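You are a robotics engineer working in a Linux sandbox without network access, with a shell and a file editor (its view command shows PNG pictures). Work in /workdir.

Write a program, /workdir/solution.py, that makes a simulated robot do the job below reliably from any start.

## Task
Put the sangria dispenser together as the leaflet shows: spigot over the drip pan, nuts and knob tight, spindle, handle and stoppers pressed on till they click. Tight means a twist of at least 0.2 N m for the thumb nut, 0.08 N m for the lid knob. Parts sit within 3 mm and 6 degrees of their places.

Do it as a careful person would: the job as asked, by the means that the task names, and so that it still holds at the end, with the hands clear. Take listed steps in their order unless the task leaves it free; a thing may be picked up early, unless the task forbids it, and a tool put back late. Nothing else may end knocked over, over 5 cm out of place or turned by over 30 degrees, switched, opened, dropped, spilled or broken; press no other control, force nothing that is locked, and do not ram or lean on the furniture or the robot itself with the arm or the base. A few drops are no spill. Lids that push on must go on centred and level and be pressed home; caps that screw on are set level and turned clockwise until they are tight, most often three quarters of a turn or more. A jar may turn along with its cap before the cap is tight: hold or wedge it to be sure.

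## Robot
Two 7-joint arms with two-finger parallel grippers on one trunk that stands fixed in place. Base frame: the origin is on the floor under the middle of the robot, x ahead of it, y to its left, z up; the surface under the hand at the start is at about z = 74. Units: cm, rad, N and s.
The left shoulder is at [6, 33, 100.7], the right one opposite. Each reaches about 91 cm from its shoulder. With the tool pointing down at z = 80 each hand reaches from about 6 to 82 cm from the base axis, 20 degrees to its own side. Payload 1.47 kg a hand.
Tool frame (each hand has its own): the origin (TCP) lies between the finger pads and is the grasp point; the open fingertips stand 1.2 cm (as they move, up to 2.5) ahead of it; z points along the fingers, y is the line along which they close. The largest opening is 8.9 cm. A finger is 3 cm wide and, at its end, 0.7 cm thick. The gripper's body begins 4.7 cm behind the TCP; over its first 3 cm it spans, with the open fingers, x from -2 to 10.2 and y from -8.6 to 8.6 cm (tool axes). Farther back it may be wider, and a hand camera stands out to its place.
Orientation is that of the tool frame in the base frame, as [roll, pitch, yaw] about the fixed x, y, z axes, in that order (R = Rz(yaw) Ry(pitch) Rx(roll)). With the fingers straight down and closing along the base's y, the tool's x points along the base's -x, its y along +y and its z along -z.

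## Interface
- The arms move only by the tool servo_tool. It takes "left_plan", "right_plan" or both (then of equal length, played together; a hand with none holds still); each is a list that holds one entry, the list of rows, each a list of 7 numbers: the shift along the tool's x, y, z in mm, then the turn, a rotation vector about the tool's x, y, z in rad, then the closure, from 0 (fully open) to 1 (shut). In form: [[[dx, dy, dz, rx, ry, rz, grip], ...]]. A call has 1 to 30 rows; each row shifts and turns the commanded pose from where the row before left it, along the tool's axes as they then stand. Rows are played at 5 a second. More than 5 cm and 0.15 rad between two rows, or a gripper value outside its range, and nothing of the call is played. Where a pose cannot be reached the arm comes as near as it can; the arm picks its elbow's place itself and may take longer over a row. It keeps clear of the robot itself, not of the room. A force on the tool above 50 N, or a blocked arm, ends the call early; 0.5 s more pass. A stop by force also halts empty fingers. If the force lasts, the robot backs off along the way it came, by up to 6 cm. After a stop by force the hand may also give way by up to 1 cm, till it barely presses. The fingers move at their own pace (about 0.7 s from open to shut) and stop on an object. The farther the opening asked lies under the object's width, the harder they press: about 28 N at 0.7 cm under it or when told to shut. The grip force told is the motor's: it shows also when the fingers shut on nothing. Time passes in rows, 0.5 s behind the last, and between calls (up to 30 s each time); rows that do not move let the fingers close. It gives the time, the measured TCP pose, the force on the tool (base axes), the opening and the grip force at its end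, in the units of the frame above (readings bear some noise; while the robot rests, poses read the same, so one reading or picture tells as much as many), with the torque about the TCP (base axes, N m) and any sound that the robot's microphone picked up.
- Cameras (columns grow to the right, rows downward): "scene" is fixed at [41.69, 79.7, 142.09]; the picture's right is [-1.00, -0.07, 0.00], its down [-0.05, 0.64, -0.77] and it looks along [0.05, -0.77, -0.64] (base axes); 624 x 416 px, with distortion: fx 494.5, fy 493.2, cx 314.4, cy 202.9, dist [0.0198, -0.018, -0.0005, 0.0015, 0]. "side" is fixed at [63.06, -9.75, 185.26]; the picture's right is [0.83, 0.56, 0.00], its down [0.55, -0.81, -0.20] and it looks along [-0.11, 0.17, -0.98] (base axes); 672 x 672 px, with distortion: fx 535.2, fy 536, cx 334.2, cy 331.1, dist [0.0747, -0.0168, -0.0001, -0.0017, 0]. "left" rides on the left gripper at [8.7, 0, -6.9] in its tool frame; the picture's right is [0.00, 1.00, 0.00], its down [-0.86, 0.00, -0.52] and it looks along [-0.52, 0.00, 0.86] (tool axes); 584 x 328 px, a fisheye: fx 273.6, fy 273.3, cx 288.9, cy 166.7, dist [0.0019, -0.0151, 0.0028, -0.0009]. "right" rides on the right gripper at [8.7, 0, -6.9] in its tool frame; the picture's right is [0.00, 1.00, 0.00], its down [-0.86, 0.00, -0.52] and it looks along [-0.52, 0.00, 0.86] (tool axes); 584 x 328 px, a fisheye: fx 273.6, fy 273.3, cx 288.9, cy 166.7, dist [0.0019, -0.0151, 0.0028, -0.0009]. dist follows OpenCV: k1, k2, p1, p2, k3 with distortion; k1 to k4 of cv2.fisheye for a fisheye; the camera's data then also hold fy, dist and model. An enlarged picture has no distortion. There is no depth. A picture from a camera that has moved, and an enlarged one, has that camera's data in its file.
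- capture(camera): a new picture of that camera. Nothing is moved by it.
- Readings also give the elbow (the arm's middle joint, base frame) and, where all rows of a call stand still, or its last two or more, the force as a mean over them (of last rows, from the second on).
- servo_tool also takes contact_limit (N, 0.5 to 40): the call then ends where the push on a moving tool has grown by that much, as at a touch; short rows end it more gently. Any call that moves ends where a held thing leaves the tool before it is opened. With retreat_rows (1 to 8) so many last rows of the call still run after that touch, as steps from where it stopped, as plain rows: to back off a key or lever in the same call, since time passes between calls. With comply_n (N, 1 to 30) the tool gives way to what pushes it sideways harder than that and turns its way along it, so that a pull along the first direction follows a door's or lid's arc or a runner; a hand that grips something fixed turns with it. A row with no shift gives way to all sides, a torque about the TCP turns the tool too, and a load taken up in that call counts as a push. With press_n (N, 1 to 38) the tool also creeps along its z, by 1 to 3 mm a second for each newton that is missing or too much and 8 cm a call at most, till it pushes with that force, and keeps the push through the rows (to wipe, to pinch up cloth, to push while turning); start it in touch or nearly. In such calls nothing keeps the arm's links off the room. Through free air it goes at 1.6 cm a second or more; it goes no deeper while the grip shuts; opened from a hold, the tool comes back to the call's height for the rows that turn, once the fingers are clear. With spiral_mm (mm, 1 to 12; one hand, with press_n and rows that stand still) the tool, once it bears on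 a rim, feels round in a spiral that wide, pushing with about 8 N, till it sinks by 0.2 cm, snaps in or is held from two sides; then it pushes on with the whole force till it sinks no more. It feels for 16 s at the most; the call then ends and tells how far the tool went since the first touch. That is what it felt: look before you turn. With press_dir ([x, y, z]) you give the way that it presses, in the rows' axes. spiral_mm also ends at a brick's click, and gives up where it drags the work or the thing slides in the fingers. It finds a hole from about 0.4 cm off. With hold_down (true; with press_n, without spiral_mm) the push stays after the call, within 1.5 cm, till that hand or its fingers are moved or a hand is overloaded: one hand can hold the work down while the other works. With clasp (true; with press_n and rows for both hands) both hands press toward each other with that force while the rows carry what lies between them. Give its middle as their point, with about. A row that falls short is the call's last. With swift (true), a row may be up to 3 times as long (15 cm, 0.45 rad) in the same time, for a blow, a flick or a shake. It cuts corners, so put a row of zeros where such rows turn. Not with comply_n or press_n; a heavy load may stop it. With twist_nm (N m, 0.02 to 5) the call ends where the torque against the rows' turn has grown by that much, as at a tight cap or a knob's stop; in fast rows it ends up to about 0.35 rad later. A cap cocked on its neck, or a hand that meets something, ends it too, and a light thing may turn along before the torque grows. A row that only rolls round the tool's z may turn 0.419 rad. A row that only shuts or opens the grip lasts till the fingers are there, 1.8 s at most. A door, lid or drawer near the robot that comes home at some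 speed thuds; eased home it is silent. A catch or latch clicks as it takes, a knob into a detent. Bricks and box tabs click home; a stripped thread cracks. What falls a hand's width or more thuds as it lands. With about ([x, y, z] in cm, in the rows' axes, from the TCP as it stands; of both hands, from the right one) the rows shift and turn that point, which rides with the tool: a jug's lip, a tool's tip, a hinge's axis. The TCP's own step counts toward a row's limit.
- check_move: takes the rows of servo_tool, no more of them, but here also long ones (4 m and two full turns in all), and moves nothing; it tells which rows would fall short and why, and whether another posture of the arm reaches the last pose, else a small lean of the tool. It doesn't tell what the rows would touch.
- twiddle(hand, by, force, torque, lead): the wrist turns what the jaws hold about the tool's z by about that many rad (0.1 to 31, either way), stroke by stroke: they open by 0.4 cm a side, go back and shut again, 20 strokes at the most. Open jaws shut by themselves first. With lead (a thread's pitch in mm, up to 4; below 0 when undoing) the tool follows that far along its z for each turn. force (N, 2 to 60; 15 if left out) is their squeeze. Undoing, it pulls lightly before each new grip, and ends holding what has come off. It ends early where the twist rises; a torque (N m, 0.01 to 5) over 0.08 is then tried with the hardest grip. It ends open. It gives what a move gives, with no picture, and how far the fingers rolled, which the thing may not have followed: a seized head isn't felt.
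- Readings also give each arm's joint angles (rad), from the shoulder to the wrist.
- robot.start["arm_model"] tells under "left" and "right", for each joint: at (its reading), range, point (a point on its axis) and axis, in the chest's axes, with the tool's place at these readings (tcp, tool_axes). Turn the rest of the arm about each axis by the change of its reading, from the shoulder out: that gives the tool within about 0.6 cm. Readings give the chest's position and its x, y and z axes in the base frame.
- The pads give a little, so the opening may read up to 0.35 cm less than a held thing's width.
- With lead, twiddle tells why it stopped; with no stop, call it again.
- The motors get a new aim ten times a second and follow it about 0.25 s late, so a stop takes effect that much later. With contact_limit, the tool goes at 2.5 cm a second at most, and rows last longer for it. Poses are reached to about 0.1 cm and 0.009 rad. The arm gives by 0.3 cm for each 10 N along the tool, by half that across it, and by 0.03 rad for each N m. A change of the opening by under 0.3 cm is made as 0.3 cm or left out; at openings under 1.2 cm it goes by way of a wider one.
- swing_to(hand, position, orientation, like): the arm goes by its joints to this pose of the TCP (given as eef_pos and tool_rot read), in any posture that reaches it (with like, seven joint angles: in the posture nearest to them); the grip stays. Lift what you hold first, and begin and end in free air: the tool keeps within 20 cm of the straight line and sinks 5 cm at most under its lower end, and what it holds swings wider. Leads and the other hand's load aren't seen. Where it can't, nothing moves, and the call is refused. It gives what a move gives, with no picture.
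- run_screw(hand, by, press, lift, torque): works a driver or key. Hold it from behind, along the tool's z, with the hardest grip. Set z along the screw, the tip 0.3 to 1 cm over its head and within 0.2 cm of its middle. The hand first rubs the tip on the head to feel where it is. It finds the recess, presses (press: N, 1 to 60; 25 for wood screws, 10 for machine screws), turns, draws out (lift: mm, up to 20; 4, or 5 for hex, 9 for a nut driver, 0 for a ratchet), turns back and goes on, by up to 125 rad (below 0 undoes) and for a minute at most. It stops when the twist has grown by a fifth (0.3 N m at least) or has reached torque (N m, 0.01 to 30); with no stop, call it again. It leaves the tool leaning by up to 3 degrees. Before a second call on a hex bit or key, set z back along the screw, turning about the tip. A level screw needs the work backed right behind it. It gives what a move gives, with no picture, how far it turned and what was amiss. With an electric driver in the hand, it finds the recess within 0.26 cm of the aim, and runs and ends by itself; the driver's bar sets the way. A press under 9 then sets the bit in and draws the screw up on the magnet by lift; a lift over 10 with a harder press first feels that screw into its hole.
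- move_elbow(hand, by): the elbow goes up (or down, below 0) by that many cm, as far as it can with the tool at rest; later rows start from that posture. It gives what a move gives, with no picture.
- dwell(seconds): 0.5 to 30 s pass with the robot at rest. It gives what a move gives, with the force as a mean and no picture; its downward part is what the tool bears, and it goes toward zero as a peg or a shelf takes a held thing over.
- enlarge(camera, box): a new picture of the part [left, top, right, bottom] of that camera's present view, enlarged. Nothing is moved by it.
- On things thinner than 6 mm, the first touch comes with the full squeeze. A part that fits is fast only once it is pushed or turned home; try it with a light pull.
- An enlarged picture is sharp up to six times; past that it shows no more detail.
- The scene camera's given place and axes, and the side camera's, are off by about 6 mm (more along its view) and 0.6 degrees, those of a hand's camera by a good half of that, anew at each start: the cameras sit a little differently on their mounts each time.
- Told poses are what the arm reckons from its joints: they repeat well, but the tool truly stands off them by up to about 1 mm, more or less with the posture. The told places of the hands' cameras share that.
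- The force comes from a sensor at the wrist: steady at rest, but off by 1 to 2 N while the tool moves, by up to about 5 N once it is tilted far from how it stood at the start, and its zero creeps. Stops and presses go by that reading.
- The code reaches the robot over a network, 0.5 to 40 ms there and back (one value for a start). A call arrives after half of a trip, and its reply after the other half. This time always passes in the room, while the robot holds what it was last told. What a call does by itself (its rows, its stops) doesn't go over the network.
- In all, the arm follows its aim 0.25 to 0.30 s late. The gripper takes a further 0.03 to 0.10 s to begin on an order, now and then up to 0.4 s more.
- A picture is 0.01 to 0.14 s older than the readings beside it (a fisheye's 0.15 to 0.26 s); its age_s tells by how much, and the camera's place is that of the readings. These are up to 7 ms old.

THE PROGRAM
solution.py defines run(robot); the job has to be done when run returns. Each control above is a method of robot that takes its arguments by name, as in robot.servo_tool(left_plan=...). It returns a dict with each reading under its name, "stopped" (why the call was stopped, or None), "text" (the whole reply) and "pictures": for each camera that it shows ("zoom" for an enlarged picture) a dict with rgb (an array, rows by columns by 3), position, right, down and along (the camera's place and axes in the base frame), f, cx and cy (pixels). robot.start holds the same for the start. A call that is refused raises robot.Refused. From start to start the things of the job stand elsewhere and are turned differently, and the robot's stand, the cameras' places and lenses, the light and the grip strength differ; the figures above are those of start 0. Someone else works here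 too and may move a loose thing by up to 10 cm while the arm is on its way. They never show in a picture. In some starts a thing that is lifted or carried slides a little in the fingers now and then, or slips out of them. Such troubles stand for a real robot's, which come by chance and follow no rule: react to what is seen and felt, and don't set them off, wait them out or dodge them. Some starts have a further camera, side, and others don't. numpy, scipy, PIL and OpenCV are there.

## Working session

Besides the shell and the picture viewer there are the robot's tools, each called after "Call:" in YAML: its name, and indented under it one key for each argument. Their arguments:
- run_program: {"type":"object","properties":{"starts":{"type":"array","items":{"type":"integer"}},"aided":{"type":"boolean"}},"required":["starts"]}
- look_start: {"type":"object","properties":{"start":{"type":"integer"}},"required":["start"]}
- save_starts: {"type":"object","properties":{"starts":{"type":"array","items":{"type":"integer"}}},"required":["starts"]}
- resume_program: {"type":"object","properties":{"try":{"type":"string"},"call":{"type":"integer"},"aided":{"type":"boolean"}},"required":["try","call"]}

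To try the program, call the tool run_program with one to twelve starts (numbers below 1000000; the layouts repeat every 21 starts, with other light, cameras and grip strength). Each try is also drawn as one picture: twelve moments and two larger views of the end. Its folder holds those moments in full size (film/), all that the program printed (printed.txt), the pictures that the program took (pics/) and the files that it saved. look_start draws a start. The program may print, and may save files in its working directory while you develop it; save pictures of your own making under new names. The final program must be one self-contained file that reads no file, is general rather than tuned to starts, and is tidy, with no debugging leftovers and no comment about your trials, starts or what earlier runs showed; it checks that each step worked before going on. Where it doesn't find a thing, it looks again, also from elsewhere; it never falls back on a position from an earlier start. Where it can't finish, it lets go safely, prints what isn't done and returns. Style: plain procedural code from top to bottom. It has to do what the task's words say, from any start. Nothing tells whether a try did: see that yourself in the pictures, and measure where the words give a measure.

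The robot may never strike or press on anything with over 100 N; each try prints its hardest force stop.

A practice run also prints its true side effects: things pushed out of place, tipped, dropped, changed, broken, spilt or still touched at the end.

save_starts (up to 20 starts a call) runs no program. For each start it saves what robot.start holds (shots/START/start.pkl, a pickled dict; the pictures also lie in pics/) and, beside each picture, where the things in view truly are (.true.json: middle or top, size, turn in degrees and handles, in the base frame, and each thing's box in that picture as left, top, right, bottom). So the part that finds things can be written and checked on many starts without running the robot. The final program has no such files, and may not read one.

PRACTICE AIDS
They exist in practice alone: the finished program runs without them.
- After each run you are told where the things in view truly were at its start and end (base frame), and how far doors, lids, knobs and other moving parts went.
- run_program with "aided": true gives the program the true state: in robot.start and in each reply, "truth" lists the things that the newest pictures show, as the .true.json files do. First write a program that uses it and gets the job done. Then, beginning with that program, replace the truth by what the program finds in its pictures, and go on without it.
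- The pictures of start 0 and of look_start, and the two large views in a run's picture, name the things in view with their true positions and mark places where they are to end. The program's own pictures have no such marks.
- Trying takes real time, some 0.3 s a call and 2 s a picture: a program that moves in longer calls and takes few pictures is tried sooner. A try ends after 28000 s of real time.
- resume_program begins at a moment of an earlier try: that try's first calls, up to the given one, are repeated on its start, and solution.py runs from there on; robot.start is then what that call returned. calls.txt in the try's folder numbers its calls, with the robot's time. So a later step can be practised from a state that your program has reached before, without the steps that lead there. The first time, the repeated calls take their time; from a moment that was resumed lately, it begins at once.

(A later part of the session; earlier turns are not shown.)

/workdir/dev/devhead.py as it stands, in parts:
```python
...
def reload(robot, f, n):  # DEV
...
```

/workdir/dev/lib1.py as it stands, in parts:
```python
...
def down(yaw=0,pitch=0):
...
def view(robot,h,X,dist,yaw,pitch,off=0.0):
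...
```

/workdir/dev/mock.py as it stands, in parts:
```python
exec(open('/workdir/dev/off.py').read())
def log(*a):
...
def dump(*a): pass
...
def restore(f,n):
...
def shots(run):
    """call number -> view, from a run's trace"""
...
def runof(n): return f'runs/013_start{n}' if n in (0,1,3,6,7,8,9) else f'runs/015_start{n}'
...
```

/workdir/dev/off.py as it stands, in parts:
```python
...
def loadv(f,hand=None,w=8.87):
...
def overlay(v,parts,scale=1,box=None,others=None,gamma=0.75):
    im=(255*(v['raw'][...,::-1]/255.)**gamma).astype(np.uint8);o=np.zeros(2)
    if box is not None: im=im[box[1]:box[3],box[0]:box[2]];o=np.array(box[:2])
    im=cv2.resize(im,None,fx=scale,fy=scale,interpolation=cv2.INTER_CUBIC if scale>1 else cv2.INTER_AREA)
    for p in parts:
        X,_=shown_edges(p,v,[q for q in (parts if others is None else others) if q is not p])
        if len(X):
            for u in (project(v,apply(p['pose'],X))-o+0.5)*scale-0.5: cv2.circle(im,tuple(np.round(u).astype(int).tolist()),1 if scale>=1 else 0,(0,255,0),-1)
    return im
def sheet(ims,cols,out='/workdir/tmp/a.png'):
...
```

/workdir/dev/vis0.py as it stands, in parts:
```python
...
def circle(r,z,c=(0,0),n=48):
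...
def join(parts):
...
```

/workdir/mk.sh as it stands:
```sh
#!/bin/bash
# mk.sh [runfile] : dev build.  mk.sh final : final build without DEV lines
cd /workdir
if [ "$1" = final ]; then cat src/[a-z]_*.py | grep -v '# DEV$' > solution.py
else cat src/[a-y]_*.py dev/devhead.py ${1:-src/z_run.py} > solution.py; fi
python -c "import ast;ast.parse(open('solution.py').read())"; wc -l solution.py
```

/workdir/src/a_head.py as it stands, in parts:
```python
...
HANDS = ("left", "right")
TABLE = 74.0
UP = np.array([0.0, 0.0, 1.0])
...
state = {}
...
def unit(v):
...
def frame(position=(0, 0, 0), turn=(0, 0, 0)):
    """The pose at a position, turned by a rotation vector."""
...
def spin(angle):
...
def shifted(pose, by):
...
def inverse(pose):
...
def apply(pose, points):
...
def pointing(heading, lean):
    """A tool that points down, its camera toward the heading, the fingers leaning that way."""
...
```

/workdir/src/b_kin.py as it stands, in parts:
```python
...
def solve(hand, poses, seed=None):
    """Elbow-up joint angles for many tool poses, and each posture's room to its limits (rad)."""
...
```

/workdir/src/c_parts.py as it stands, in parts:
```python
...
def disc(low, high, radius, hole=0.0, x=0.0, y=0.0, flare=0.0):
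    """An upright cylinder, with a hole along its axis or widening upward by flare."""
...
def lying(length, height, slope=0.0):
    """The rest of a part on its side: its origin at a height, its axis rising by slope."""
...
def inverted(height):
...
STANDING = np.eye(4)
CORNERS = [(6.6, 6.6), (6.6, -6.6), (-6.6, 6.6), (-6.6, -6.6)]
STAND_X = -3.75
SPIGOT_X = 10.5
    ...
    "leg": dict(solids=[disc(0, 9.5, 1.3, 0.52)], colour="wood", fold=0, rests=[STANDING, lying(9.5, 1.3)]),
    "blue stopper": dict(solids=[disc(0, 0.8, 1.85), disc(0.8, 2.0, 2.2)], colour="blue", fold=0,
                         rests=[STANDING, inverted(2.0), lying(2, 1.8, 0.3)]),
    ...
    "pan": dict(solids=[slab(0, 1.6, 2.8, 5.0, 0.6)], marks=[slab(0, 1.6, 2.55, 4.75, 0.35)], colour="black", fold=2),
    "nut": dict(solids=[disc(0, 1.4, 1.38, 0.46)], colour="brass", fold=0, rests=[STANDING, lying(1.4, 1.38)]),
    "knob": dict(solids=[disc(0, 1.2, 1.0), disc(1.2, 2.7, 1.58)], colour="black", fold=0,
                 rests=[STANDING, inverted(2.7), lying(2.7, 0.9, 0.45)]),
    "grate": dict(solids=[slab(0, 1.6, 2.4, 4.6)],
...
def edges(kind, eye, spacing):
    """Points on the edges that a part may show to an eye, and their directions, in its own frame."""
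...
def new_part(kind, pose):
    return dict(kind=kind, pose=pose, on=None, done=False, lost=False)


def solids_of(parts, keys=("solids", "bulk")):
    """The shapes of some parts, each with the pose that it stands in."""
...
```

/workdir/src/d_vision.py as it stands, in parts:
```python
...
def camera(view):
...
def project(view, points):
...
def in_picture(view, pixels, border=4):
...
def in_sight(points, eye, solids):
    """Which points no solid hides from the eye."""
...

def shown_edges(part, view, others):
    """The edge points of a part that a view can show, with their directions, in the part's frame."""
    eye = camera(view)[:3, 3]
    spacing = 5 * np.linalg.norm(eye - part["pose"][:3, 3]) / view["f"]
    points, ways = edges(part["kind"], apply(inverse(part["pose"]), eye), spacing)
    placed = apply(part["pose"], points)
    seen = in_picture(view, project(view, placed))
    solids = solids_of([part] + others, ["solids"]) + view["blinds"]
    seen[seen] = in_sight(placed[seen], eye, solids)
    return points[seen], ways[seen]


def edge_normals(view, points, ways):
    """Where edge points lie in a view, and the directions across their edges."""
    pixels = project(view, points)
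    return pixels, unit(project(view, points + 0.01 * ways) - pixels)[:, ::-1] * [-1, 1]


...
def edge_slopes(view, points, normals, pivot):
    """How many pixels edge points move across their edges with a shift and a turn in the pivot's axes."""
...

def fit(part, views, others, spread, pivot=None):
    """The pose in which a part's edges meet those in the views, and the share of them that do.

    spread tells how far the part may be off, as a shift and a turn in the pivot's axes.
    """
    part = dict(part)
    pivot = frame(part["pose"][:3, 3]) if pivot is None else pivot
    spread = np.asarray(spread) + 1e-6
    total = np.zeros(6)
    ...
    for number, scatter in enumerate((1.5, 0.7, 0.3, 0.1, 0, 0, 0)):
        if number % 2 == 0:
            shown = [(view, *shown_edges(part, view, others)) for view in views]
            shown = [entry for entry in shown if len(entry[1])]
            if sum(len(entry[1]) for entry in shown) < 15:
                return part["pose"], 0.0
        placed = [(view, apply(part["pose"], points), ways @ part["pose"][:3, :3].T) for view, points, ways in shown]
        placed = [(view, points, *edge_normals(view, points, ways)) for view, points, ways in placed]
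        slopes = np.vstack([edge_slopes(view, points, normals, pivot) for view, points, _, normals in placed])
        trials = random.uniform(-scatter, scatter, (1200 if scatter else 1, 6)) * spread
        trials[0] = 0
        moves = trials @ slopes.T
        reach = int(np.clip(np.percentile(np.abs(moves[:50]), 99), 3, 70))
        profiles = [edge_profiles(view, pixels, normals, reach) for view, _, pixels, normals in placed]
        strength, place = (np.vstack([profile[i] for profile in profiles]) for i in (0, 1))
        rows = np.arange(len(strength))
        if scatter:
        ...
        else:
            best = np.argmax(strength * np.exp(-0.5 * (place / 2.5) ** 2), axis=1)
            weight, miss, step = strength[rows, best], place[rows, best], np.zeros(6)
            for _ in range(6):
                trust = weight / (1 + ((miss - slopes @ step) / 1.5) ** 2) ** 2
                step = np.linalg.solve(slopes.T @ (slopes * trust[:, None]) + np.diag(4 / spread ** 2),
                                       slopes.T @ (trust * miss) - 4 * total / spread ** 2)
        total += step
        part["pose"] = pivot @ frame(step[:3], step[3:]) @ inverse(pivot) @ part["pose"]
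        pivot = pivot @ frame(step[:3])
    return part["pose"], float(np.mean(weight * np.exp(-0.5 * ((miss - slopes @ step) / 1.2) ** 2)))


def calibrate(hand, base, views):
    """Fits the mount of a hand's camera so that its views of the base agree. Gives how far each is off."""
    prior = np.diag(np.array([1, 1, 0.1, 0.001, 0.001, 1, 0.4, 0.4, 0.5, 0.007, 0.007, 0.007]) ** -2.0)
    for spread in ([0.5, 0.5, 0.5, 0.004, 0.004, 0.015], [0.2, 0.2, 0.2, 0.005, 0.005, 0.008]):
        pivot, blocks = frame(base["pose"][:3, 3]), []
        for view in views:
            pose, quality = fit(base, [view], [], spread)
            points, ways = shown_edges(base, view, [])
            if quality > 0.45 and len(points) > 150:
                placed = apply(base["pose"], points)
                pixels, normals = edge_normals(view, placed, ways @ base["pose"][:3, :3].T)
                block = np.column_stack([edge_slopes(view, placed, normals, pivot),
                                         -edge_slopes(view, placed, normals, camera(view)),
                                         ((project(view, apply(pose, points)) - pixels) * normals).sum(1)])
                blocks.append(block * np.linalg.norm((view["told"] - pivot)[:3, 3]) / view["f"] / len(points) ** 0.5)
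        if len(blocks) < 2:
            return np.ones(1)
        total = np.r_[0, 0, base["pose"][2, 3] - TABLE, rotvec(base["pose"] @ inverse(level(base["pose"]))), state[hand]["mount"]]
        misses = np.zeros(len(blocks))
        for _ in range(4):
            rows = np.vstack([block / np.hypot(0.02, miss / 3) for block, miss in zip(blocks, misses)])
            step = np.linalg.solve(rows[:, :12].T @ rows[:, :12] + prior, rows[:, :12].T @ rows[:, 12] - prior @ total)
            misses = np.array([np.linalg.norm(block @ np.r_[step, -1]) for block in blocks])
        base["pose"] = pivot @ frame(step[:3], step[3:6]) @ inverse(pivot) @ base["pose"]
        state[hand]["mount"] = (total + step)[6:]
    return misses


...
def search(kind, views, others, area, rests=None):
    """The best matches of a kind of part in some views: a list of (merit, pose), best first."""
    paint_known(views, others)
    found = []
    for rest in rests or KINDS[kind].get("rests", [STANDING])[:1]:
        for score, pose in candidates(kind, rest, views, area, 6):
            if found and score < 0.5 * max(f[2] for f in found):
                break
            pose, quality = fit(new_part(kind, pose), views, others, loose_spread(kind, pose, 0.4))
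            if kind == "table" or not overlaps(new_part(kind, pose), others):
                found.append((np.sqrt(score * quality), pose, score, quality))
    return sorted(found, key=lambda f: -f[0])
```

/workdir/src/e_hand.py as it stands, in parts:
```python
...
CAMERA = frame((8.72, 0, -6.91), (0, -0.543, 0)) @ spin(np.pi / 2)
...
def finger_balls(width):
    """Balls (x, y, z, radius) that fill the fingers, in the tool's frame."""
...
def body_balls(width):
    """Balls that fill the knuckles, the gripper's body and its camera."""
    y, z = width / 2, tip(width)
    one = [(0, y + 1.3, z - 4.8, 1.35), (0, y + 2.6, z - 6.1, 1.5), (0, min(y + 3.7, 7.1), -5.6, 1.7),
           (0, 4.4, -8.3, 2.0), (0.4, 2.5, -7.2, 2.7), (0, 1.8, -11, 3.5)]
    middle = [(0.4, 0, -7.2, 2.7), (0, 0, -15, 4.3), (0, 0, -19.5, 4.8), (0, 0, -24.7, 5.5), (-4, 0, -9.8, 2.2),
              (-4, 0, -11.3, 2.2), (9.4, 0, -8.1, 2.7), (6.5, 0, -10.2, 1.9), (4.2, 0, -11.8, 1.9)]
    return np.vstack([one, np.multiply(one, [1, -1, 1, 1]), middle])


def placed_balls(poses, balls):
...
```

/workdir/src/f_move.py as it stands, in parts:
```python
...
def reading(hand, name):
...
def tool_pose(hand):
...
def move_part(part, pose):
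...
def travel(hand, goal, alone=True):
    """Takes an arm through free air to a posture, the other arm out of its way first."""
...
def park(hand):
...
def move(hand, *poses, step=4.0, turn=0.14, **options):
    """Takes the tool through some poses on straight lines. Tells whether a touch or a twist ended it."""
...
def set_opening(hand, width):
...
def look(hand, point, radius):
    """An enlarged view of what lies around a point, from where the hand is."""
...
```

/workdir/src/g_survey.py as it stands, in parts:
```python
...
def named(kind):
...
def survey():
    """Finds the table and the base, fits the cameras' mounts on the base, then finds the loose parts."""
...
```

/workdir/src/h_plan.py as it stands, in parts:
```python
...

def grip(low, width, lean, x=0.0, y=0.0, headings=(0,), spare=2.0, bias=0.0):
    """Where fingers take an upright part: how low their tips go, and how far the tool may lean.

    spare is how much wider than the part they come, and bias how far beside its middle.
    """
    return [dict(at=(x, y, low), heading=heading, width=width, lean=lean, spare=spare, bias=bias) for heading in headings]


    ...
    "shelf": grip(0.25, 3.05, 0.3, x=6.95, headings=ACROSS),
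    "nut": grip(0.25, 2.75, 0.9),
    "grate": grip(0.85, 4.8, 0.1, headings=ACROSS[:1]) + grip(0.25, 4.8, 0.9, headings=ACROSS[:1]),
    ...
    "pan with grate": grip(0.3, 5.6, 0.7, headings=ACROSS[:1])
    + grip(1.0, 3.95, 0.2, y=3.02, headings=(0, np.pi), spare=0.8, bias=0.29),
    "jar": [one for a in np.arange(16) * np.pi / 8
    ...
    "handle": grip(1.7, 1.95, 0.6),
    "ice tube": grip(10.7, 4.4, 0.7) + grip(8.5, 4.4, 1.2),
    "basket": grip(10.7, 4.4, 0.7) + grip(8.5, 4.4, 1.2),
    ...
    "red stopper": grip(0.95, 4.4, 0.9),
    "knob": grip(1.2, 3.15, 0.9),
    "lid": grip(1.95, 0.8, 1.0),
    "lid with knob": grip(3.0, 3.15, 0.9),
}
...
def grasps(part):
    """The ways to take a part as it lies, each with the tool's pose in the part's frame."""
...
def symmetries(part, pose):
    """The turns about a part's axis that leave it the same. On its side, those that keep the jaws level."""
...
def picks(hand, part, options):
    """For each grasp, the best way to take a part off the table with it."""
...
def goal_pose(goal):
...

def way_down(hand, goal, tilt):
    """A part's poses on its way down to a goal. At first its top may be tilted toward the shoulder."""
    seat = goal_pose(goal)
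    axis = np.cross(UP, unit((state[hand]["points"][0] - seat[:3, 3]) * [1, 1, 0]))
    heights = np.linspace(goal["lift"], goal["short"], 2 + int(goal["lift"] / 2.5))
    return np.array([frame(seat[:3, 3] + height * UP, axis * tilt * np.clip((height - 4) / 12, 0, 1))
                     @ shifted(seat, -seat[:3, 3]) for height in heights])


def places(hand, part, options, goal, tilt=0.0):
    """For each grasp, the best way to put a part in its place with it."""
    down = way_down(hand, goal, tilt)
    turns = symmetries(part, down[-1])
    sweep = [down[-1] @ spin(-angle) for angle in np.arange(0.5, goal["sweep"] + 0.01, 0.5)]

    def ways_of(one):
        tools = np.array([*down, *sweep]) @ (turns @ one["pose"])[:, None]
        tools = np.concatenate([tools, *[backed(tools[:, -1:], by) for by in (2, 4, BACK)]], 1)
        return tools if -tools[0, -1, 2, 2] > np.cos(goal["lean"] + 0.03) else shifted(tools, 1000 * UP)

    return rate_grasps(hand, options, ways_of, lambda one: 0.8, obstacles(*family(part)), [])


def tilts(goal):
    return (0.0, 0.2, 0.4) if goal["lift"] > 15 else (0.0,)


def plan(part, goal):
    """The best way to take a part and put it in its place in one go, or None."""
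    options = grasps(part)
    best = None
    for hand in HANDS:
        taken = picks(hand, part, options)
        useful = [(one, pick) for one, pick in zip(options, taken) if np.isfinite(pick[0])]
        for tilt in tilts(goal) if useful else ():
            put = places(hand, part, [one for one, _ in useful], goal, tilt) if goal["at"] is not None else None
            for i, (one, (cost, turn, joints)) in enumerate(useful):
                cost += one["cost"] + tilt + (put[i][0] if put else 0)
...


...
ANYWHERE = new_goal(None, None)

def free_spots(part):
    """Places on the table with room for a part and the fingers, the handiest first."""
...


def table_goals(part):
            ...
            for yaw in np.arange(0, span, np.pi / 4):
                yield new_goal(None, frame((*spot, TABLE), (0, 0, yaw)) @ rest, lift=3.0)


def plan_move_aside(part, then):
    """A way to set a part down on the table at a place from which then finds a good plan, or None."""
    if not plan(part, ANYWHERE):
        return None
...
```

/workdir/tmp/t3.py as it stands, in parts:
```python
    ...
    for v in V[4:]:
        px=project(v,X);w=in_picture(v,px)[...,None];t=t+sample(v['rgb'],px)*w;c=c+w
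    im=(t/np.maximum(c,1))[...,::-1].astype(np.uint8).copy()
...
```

```bash
cd /workdir && python - <<'E'
s=open('src/c_parts.py').read()
s=s.replace('solids=[disc(0, 0.8, 1.85), disc(0.8, 2.0, 2.2)]','solids=[disc(0, 0.8, 1.77), disc(0.8, 1.88, 2.2)]')
s=s.replace('"nut": dict(solids=[disc(0, 1.4, 1.38, 0.46)], colour="brass", fold=0, rests=[STANDING, lying(1.4, 1.38)]),',
 '"nut": dict(solids=[disc(0, 0.42, 0.8, 0.41), disc(0.42, 1.34, 1.38, 0.44)], colour="brass", fold=0,\n                rests=[STANDING, lying(1.4, 1.38)]),')
s=s.replace('solids=[disc(0, 1.2, 1.0), disc(1.2, 2.7, 1.58)]','solids=[disc(0, 1.85, 1.07), disc(1.85, 2.85, 1.58)]').replace('inverted(2.7), lying(2.7, 0.9, 0.45)','inverted(3.0), lying(3, 1.03, 0.28)')
s=s.replace('return dict(kind=kind, pose=pose, on=None, done=False, lost=False)','return dict(kind=kind, pose=pose, on=None, at=np.eye(4), lost=False)')
open('src/c_parts.py','w').write(s)

s=open('src/d_vision.py').read()
a=s.index('def shown_edges');b=s.index('def edge_normals')
s=s[:a]+'''def shown_edges(parts, view, others):
    """The edge points of some parts that a view can show, and their directions."""
    eye = camera(view)[:3, 3]
    points, ways = [], []
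    for part in parts:
        spacing = 5 * np.linalg.norm(eye - part["pose"][:3, 3]) / view["f"]
        own = edges(part["kind"], apply(inverse(part["pose"]), eye), spacing)
        points.append(apply(part["pose"], own[0]))
        ways.append(own[1] @ part["pose"][:3, :3].T)
    points, ways = np.vstack(points), np.vstack(ways)
    seen = in_picture(view, project(view, points))
    seen[seen] = in_sight(points[seen], eye, solids_of(parts + others, ["solids"]) + view["blinds"])
    return points[seen], ways[seen]


'''+s[b:]
a=s.index('def fit(');b=s.index('        slopes = np.vstack([edge_slopes')
s=s[:a]+'''def fit(parts, views, others, spread, pivot=None):
    """Moves some parts as one till their edges meet those in the views.

    Gives the first one's pose and the share of the edges that do. spread tells how far the parts may be off,
    as a shift and a turn in the pivot's axes.
    """
    pose = parts[0]["pose"]
    pivot = frame(pose[:3, 3]) if pivot is None else pivot
    spread = np.asarray(spread) + 1e-6
    total = np.zeros(6)
    random = np.random.default_rng(0)
    for number, scatter in enumerate((1.5, 0.7, 0.3, 0.1, 0, 0, 0)):
        if number % 2 == 0:
            moved = [new_part(part["kind"], pose @ inverse(parts[0]["pose"]) @ part["pose"]) for part in parts]
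            shown = [(view, *shown_edges(moved, view, others)) for view in views]
            shown = [entry for entry in shown if len(entry[1])]
            if sum(len(entry[1]) for entry in shown) < 15:
                return pose, 0.0
        since = pose @ inverse(moved[0]["pose"])
        placed = [(view, apply(since, points), ways @ since[:3, :3].T) for view, points, ways in shown]
        placed = [(view, points, *edge_normals(view, points, ways)) for view, points, ways in placed]
'''+s[b:]
s=s.replace('''        part["pose"] = pivot @ frame(step[:3], step[3:]) @ inverse(pivot) @ part["pose"]
        pivot = pivot @ frame(step[:3])
    return part["pose"], float(''','''        pose = pivot @ frame(step[:3], step[3:]) @ inverse(pivot) @ pose
        pivot = pivot @ frame(step[:3])
    return pose, float(''')
s=s.replace('''            pose, quality = fit(base, [view], [], spread)
            points, ways = shown_edges(base, view, [])
            if quality > 0.45 and len(points) > 150:
                placed = apply(base["pose"], points)
                pixels, normals = edge_normals(view, placed, ways @ base["pose"][:3, :3].T)
                block = np.column_stack([edge_slopes(view, placed, normals, pivot),
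                                         -edge_slopes(view, placed, normals, camera(view)),
                                         ((project(view, apply(pose, points)) - pixels) * normals).sum(1)])
''','''            pose, quality = fit([base], [view], [], spread)
            points, ways = shown_edges([base], view, [])
            if quality > 0.45 and len(points) > 150:
                pixels, normals = edge_normals(view, points, ways)
                fitted = project(view, apply(pose @ inverse(base["pose"]), points))
                block = np.column_stack([edge_slopes(view, points, normals, pivot),
                                         -edge_slopes(view, points, normals, camera(view)),
                                         ((fitted - pixels) * normals).sum(1)])
''')
s=s.replace('fit(new_part(kind, pose), views','fit([new_part(kind, pose)], views')
open('src/d_vision.py','w').write(s)
s=open('dev/off.py').read()
s=s.replace("X,_=shown_edges(p,v,","X,_=shown_edges([p],v,").replace("project(v,apply(p['pose'],X))","project(v,X)")
open('dev/off.py','w').write(s)

s=open('src/h_plan.py').read()
s=s.replace('''def grip(low, width, lean, x=0.0, y=0.0, headings=(0,), spare=2.0, bias=0.0):
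    """Where fingers take an upright part: how low their tips go, and how far the tool may lean.

    spare is how much wider than the part they come, and bias how far beside its middle.
    """
    return [dict(at=(x, y, low), heading=heading, width=width, lean=lean, spare=spare, bias=bias) for heading in headings]
''','''def grip(low, width, lean, x=0.0, y=0.0, headings=(0,), spare=2.0):
    """Where fingers take an upright part: how low their tips go, how far the tool may lean, how much wider they come."""
    return [dict(at=(x, y, low), heading=heading, width=width, lean=lean, spare=spare) for heading in headings]
''')
s=s.replace('''    "nut": grip(0.25, 2.75, 0.9),''','''    "nut": grip(0.35, 2.75, 0.9),''')
s=s.replace('grip(1.0, 3.95, 0.2, y=3.02, headings=(0, np.pi), spare=0.8, bias=0.29)','grip(1.0, 3.85, 0.25, y=3.29, headings=(0, np.pi), spare=0.9)')
s=s.replace('"knob": grip(1.2, 3.15, 0.9)','"knob": grip(1.5, 3.15, 0.9)').replace('"lid with knob": grip(3.0,','"lid with knob": grip(3.3,')
a=s.index('def way_down');b=s.index('def places')
s=s[:a]+'''def way_down(hand, goal, tilt, heights):
    """A part's poses at some heights above a goal. High up, its top may be tilted toward the shoulder."""
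    seat = goal_pose(goal)
    axis = np.cross(UP, unit((state[hand]["points"][0] - seat[:3, 3]) * [1, 1, 0]))
    return np.array([frame(seat[:3, 3] + height * UP, axis * tilt * np.clip((height - 4) / 12, 0, 1))
                     @ shifted(seat, -seat[:3, 3]) for height in heights])


'''+s[b:]
s=s.replace('''    down = way_down(hand, goal, tilt)
''','''    down = way_down(hand, goal, tilt, np.linspace(goal["lift"], goal["short"], 2 + int(goal["lift"] / 2.5)))
''')
a=s.index('def plan(part');b=s.index('def free_spots')
s=s[:a]+'''def plan(part, goal=None):
    """The best way to take a part and put it in its place in one go, or None. With no goal, just to take it."""
    options = grasps(part)
    best = None
    for hand in HANDS:
        taken = picks(hand, part, options)
        useful = [(one, pick) for one, pick in zip(options, taken) if np.isfinite(pick[0])]
        for tilt in tilts(goal) if useful else ():
            put = places(hand, part, [one for one, _ in useful], goal, tilt) if goal else [(0, 0, None)] * len(useful)
            for (one, (cost, turn, joints)), (more, last_turn, above) in zip(useful, put):
                cost += one["cost"] + tilt + more
                if np.isfinite(cost) and (best is None or cost < best["cost"]):
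                    turn = symmetries(part, part["pose"])[turn]
                    best = dict(one, part=part, goal=goal, cost=cost, hand=hand, joints=joints, pose=turn @ one["pose"],
                                tilt=tilt, above=above)
                    best["turn"] = goal and symmetries(part, goal_pose(goal))[last_turn] @ inverse(turn)
    return best


def new_goal(kind, on, at, entry=0.0, lift=None, short=0.0, lean=1.2, force=5.0, twist=0.0, click=0.0):
    """A place for a kind of part, on another part or on the table.

    The part comes down from lift above its place, first meets the other one at entry, and is let down to within
    short of it with force. The tool leans by lean at the most. From there the part is screwed till the twist
    is reached, or pressed with up to click N.
    """
    return dict(kind=kind, on=on, at=at, entry=entry, lift=lift or entry + 1.8, short=short, lean=lean, force=force,
                twist=twist, click=click, part=None)


'''+s[b:]
s=s.replace('''    sweep = [down[-1] @ spin(-angle) for angle in np.arange(0.5, goal["sweep"] + 0.01, 0.5)]
''','''    sweep = [down[-1] @ spin(-angle) for angle in (0.5, 1.0, 1.5, 2.0) if goal["twist"]]
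''')
s=s.replace('if goal["lift"] > 15 else','if goal and goal["lift"] > 15 else')
s=s.replace('new_goal(None, frame((*spot, TABLE), (0, 0, yaw)) @ rest, lift=3.0)','new_goal(part["kind"], None, frame((*spot, TABLE), (0, 0, yaw)) @ rest, lift=3.0)')
s=s.replace('if not plan(part, ANYWHERE):','if not plan(part):')
open('src/h_plan.py','w').write(s)
E
cat > src/y_steps.py <<'E'


# ---------------------------------------------------------------- the job

def leaflet_steps():
    """The places of all parts, in the leaflet's order."""
    base, jar, pan, lid = (named(kind)[0] for kind in ("base", "jar", "pan", "lid"))
    rods = sorted(((STAND_X + x, y) for x, y in CORNERS), key=lambda rod: -apply(base["pose"], [*rod, 0])[0])
    steps = [new_goal("leg", base, frame((*rod, 1.8)), entry=12.5, force=8) for rod in rods]
    steps += [new_goal("shelf", base, frame((STAND_X, 0, 11.3)), entry=3.0, force=8)]
    steps += [new_goal("nut", base, frame((*rod, 12.7)), entry=1.6, short=1.45, lean=0.35, twist=0.3) for rod in rods]
    steps += [new_goal("grate", pan, frame((0, 0, 0.2)), entry=1.4, short=0.7, force=3),
              new_goal("pan", base, frame((8.05, 0, 1.2)), entry=0.6),
              new_goal("jar", base, frame((STAND_X, 0, 11.9)), entry=0.8, lift=3.5, force=8),
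              new_goal("spindle", jar, frame((SPIGOT_X, 0, 2.6)), entry=1.8, short=1.2, force=3, click=30),
              new_goal("handle", jar, frame((SPIGOT_X, 0, 5.23)), entry=1.0, short=0.3, force=3, click=30)]
    steps += [new_goal(kind, jar, frame((0, y, 1.3)), entry=0.75, lift=16.2, force=4)
              for kind, y in (("ice tube", -2.75), ("basket", 2.75))]
    steps += [new_goal(kind, named(tube)[0], frame((0, 0, 11.4)), entry=0.8, lift=4.8, short=0.3, click=38)
              for kind, tube in (("blue stopper", "ice tube"), ("red stopper", "basket"))]
    steps += [new_goal("knob", lid, frame((0, 0, 1.8)), entry=1.2, short=1.05, lean=0.15, twist=0.13),
              new_goal("lid", jar, frame((0, 0, 15.2)), entry=0.8, force=15)]
    return steps


def mount(part, goal):
    """Notes that a part is in its place."""
    move_part(part, goal_pose(goal))
    part.update(on=goal["on"], at=goal["at"])
    goal["part"] = part


def loose(kind):
    return [part for part in named(kind) if part["on"] is None]


def best_plan(goal):
    """The best way to bring one of the loose parts of its kind to a goal in one go, or None."""
    return min(filter(None, (plan(part, goal) for part in loose(goal["kind"]))), key=lambda job: job["cost"], default=None)
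E
cat > tmp/p1.py <<'E'
exec(open('dev/mock.py').read())
for n in map(int,sys.argv[1:]):
    restore(runof(n)+'/survey.pkl',n)
    for p in state['parts']:p['at']=np.eye(4)
    out=[];t0=time.time()
    for g in leaflet_steps():
        t=time.time();j=best_plan(g)
        p=j['part'] if j else loose(g['kind'])[0]
        out.append(f"{g['kind'][:5]}:"+(f"{j['hand'][0]}{j['cost']:.1f}" if j else 'X' if plan(p) else 'XX'))
        mount(p,g)
    print(n,' '.join(out),round(time.time()-t0))
E
python tmp/p1.py 0 1
```

```text
0 leg:l0.9 leg:l0.8 leg:l0.8 leg:l0.8 shelf:r0.5 nut:r0.6 nut:r0.9 nut:r0.6 nut:r0.7 grate:r1.0 pan:r1.3 jar:l0.5 spind:r1.2 handl:XX ice t:X baske:X blue :l1.0 red s:r1.0 knob:X lid:r0.7 11
1 leg:r1.0 leg:l0.8 leg:l0.8 leg:l0.9 shelf:l0.5 nut:l0.9 nut:l0.7 nut:r0.5 nut:r0.7 grate:r1.0 pan:r1.3 jar:l0.6 spind:r1.2 handl:r1.3 ice t:X baske:X blue :r1.8 red s:r1.3 knob:X lid:r1.4 9
```

```bash
cd /workdir && cat > dev/e5.py <<'E'


def run(robot):
    reload(robot,'/workdir/runs/013_start3/survey.pkl',3)
    park('left');park('right')
    T=shifted(pointing(-np.pi/2,0),[42,-12,112])
    travel('right',solve('right',T)[0][0],alone=False)
    L=pointing(-np.pi/2-0.0,1.9)
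    L=spin(np.pi)@pointing(np.pi/2,0)
    L=pointing(-np.pi/2,1.0)@spin(np.pi)
    L=shifted(L,np.array([42,-12,117])-30*(L@CAMERA@frame(turn=(0.15,0,0)))[:3,2]-(L@CAMERA)[:3,3])
    q,room=solve('left',L);log(room,L)
    travel('left',q[0],alone=False)
    rec=[]
    for w,a in((5.2,0),(0,0),(8.87,0),(3.0,0),(3.0,1.57)):
        set_opening('right',w)
        if a: move('right',T@spin(a))
        look('left',np.array([42,-12,117]),13);rec.append((tool_pose('right'),reading('right','width')))
    state['rec']=rec
    dump('end')
E
./mk.sh dev/e5.py; cat > tmp/t14.py <<'E'
exec(open('dev/mock.py').read())
restore('runs/013_start3/survey.pkl',3)
for lean in (0.8,1.0,1.2):
  for sp in (np.pi,0):
    L=pointing(-np.pi/2,lean)@spin(sp)
    L=shifted(L,np.array([42,-12,117])-30*(L@CAMERA@frame(turn=(0.15,0,0)))[:3,2]-(L@CAMERA)[:3,3])
    print(lean,sp,L[:3,3],(L@CAMERA)[:3,2],solve('left',L))
E
python tmp/t14.py
```

```text
1337 solution.py
0.8 3.141592653589793 [ 42.      4.852 129.507] [ 0.    -0.974 -0.226] (array([[ 0.29 , -0.241,  0.   ,  1.61 ,  0.76 ,  1.509,  1.917]]), array([1.11]))
0.8 0 [ 42.      0.994 133.48 ] [ 0.    -0.254 -0.967] (array([[ 0.384, -0.135,  0.   ,  1.401,  0.73 ,  1.525, -1.087]]), array([0.901]))
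1.0 3.141592653589793 [ 42.      7.001 125.91 ] [ 0.    -1.    -0.028] (array([[ 0.166, -0.353,  0.   ,  1.901,  0.991,  1.444,  1.681]]), array([1.258]))
1.0 0 [ 42.      4.009 130.57 ] [ 0.    -0.441 -0.897] (array([[ 0.247, -0.293,  0.   ,  1.734,  0.968,  1.436, -1.327]]), array([1.234]))
1.2 3.141592653589793 [ 42.      8.392 121.957] [ 0.    -0.985  0.171] (array([[ 0.068, -0.398,  0.   ,  2.132,  1.214,  1.449,  1.442]]), array([1.027]))
1.2 0 [ 42.      6.386 127.119] [ 0.    -0.611 -0.792] (array([[ 0.126, -0.378,  0.   ,  1.994,  1.203,  1.437, -1.568]]), array([1.165]))
```

Call:
resume_program:
  try: "013_start3"
  call: 72

```text
start 3: the program ran to its end; ended at 177 s after 20 calls; force stops 0; side effects: none; picture: runs/017_start3/film.png
truly, at the start (base frame, cm): dispenser base middle [48.4, 5.6, 81.1], turned 92.0 degrees; wooden leg middle [31.6, 25.2, 78.7], turned 50.0 degrees; wooden leg middle [72.7, 42.8, 78.7], turned 79.0 degrees; wooden leg middle [42.7, 41.4, 78.7], turned 138.0 degrees; wooden leg middle [60.3, 44.2, 78.7], turned -85.0 degrees; wooden shelf middle [43.5, 26.8, 74.7], turned -90.0 degrees; drip pan middle [34.9, -19.2, 74.8], turned -108.0 degrees; drip grate middle [45.4, -18.7, 74.8], turned 117.0 degrees; dispenser jar middle [63.2, 26.5, 82.0], turned 92.0 degrees; ice tube middle [72.3, -18.4, 80.1], turned -78.0 degrees; fruit basket middle [65.9, -24.9, 80.1], turned -177.0 degrees; wooden lid middle [73.2, -6.2, 75.5], turned -75.0 degrees; thumb nut middle [32.5, 5.8, 74.7], turned 109.0 degrees; thumb nut middle [36.5, -28.6, 74.7], turned 136.0 degrees; thumb nut middle [54.2, -21.0, 74.7], turned -117.0 degrees; thumb nut middle [43.0, -8.5, 74.7], turned -38.0 degrees
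truly, at the end (base frame, cm): dispenser base middle [48.4, 5.6, 81.1], turned 92.0 degrees; wooden leg middle [31.6, 25.2, 78.7], turned 50.0 degrees; wooden leg middle [72.7, 42.8, 78.7], turned 79.0 degrees; wooden leg middle [42.7, 41.4, 78.7], turned 138.0 degrees; wooden leg middle [60.3, 44.2, 78.7], turned -85.0 degrees; wooden shelf middle [43.5, 26.8, 74.7], turned -90.0 degrees; drip pan middle [34.9, -19.2, 74.8], turned -108.0 degrees; drip grate middle [45.4, -18.7, 74.8], turned 117.0 degrees; dispenser jar middle [63.2, 26.5, 82.0], turned 92.0 degrees; ice tube middle [72.3, -18.4, 80.1], turned -78.0 degrees; fruit basket middle [65.9, -24.9, 80.1], turned -177.0 degrees; wooden lid middle [73.2, -6.2, 75.5], turned -75.0 degrees; thumb nut middle [32.5, 5.8, 74.7], turned 109.0 degrees; thumb nut middle [36.5, -28.6, 74.7], turned 136.0 degrees; thumb nut middle [54.2, -21.0, 74.7], turned -117.0 degrees; thumb nut middle [43.0, -8.5, 74.7], turned -38.0 degrees
```

```bash
cd /workdir && cat > tmp/t14.py <<'E'
exec(open('dev/mock.py').read())
run='runs/017_start3';restore(run+'/end.pkl',3);sh=shots(run);V=[loadv(*sh[k]) for k in sorted(sh)]
ims=[]
for v,(T,w) in zip(V,state['rec']):
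    im=(255*(v['raw'][...,::-1]/255.)**0.55).astype('u1').copy();print(w)
    B=placed_balls(T,np.vstack([finger_balls(w),body_balls(w)]))
    for b in B:
        d=apply(inverse(camera(v)),b[:3])[2];cv2.circle(im,tuple(np.rint(project(v,b[None,:3])[0]).astype(int).tolist()),int(b[3]*v['f']/d),(0,255,0),1)
    ims.append(im)
sheet([ims[i] for i in (0,1,2,4)],2)
E
python tmp/t14.py
```

```text
5.2
0.0
8.88
2.96
2.96
```

View /workdir/tmp/a.png

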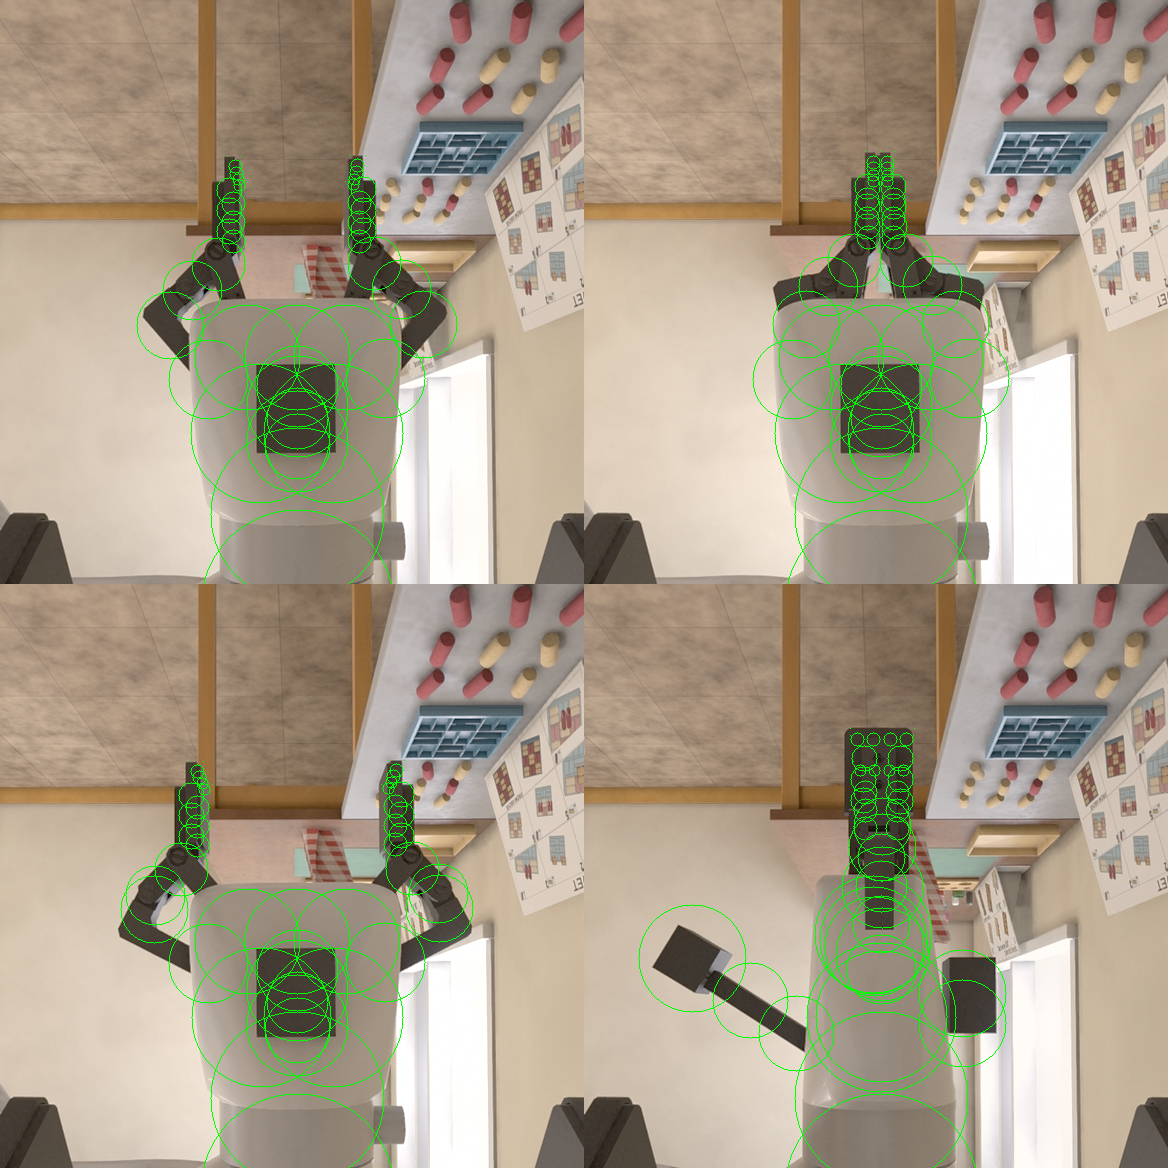

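```bash
cd /workdir && python - <<'E'
s=open('src/e_hand.py').read()
a=s.index('    one = [(0, y + 1.3, z - 4.8, 1.35)');b=s.index('    return np.vstack([one, np.multiply(one, [1, -1, 1, 1]), middle])')
s=s[:a]+'''    one = [(x, y + 0.8, z - 4.4, 0.7) for x in (-0.7, 0.7)]
    one += list(np.linspace((0, y + 1.3, z - 4.7, 0.75), (0, 4.6 + 0.35 * width, -4.3 - 0.029 * width ** 2, 1.0), 4))
    one += [(x, side, -5.4, 0.8) for x in (-1.3, 2.1) for side in (1.5, 4.2)]
    one += [(0.4, 3.2, -7.6, 2.5), (0, 1.8, -11, 3.5), (-4.7, 0.9, -8.8, 1.1)]
    middle = [(0.4, 0, -7.2, 2.6), (0, 0, -15, 4.3), (0, 0, -19.5, 4.8), (0, 0, -24.7, 5.5), (-4, 0, -10.8, 2.2),
              (9.4, 0, -8.1, 2.5), (6.5, 0, -10.2, 1.6), (4.2, 0, -11.8, 1.6)]
'''+s[b:]
open('src/e_hand.py','w').write(s)
s=open('src/h_plan.py').read()
s=s.replace('grip(10.7, 4.4, 0.7)','grip(10.95, 4.4, 0.7)')
open('src/h_plan.py','w').write(s)
E
(python tmp/p1.py 0 1 2 3 4 5 6 7 > tmp/o1.txt 2>&1 &) ; python tmp/p1.py 8 9 10 11 12 13 15 > tmp/o2.txt 2>&1; sleep 15; cat tmp/o1.txt tmp/o2.txt
```

```text
0 leg:l0.9 leg:l0.8 leg:l0.8 leg:l0.8 shelf:r0.5 nut:r0.6 nut:l0.7 nut:r0.6 nut:r0.7 grate:r1.0 pan:r1.3 jar:l0.5 spind:r1.2 handl:XX ice t:r1.7 baske:r1.6 blue :l1.0 red s:r1.0 knob:X lid:r0.7 19
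1 leg:r1.0 leg:l0.8 leg:l0.7 leg:l0.9 shelf:l0.5 nut:l0.9 nut:l0.7 nut:r0.5 nut:r0.7 grate:l0.9 pan:r1.3 jar:l0.6 spind:l1.2 handl:r1.3 ice t:l2.2 baske:X blue :r1.7 red s:r1.3 knob:X lid:r1.4 17
2 leg:l1.1 leg:r0.9 leg:l0.8 leg:l0.9 shelf:r0.5 nut:X nut:r0.9 nut:r0.6 nut:r0.6 grate:XX pan:l1.4 jar:l0.8 spind:r1.1 handl:XX ice t:X baske:r2.4 blue :r1.8 red s:r1.3 knob:X lid:r1.2 16
3 leg:l0.7 leg:r0.7 leg:l0.8 leg:l0.8 shelf:r0.5 nut:r0.5 nut:l0.6 nut:l0.9 nut:r1.3 grate:l0.8 pan:l1.2 jar:l0.4 spind:r2.1 handl:X ice t:r1.5 baske:r1.5 blue :r1.0 red s:r1.0 knob:X lid:r0.6 25
4 leg:l1.0 leg:l0.8 leg:l0.8 leg:l0.8 shelf:r0.5 nut:r0.5 nut:l0.6 nut:l0.5 nut:r0.7 grate:r1.0 pan:r1.4 jar:l0.5 spind:r1.3 handl:l1.4 ice t:r2.1 baske:r1.5 blue :r2.2 red s:r1.0 knob:X lid:r0.6 23
5 leg:r0.7 leg:r0.8 leg:l0.9 leg:l0.7 shelf:r0.5 nut:r0.5 nut:r0.6 nut:r0.5 nut:l0.5 grate:r1.8 pan:r1.6 jar:l0.7 spind:XX handl:XX ice t:r1.4 baske:r1.4 blue :r1.0 red s:r1.0 knob:X lid:r0.8 22
6 leg:r0.8 leg:l0.8 leg:l0.7 leg:l0.8 shelf:r0.5 nut:r0.6 nut:l0.7 nut:r0.5 nut:r1.9 grate:l1.0 pan:r1.3 jar:l0.6 spind:r1.3 handl:r1.4 ice t:X baske:X blue :r1.8 red s:r1.0 knob:X lid:r0.7 15
7 leg:r1.0 leg:l0.8 leg:l0.7 leg:l0.7 shelf:r0.5 nut:r0.8 nut:l0.7 nut:r0.7 nut:r0.8 grate:l0.9 pan:l1.3 jar:l0.6 spind:XX handl:r1.4 ice t:X baske:r1.9 blue :l1.1 red s:r1.1 knob:XX lid:r1.0 12
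8 leg:l0.8 leg:r0.8 leg:r0.8 leg:l0.9 shelf:r0.5 nut:l0.7 nut:r0.6 nut:r0.6 nut:r0.8 grate:r1.0 pan:r1.4 jar:l0.5 spind:l1.2 handl:r1.3 ice t:r1.7 baske:r1.6 blue :l1.1 red s:r1.0 knob:X lid:r0.8 20
9 leg:l0.9 leg:l0.9 leg:l0.8 leg:l0.9 shelf:r0.5 nut:r0.6 nut:l0.5 nut:l0.5 nut:r0.6 grate:l0.9 pan:r1.3 jar:l0.5 spind:r1.2 handl:r1.4 ice t:r2.0 baske:r1.8 blue :XX red s:r1.0 knob:X lid:r0.8 21
10 leg:l0.8 leg:l0.7 leg:l0.7 leg:l0.9 shelf:r0.5 nut:l0.6 nut:l0.6 nut:l0.9 nut:r1.2 grate:X pan:l1.4 jar:l0.4 spind:X handl:r1.5 ice t:r1.4 baske:r1.4 blue :r1.0 red s:r1.0 knob:r0.8 lid:r0.4 24
11 leg:r0.7 leg:r0.9 leg:l0.9 leg:l0.7 shelf:r0.5 nut:r0.5 nut:r0.5 nut:r0.7 nut:r0.7 grate:X pan:l1.3 jar:r0.6 spind:XX handl:r1.4 ice t:r1.6 baske:r1.4 blue :r1.0 red s:r1.0 knob:X lid:r0.8 21
12 leg:l0.8 leg:r0.8 leg:l0.7 leg:l0.8 shelf:r0.5 nut:l0.5 nut:l0.6 nut:r0.5 nut:r0.6 grate:l0.8 pan:r1.3 jar:l0.5 spind:r1.1 handl:l1.5 ice t:l1.9 baske:r1.8 blue :r1.7 red s:r1.1 knob:X lid:r1.2 21
13 leg:l1.1 leg:r1.0 leg:l0.7 leg:r0.7 shelf:r0.5 nut:X nut:r1.0 nut:r0.7 nut:r1.1 grate:X pan:l1.4 jar:X spind:r1.1 handl:r1.3 ice t:X baske:X blue :r1.8 red s:r1.4 knob:XX lid:r1.0 15
15 leg:r0.7 leg:r0.8 leg:r1.0 leg:l0.7 shelf:r0.5 nut:r0.5 nut:r0.6 nut:r0.7 nut:r1.0 grate:r1.0 pan:l1.5 jar:r0.7 spind:XX handl:XX ice t:r1.7 baske:r1.5 blue :r1.0 red s:r1.1 knob:X lid:r0.6 16
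```

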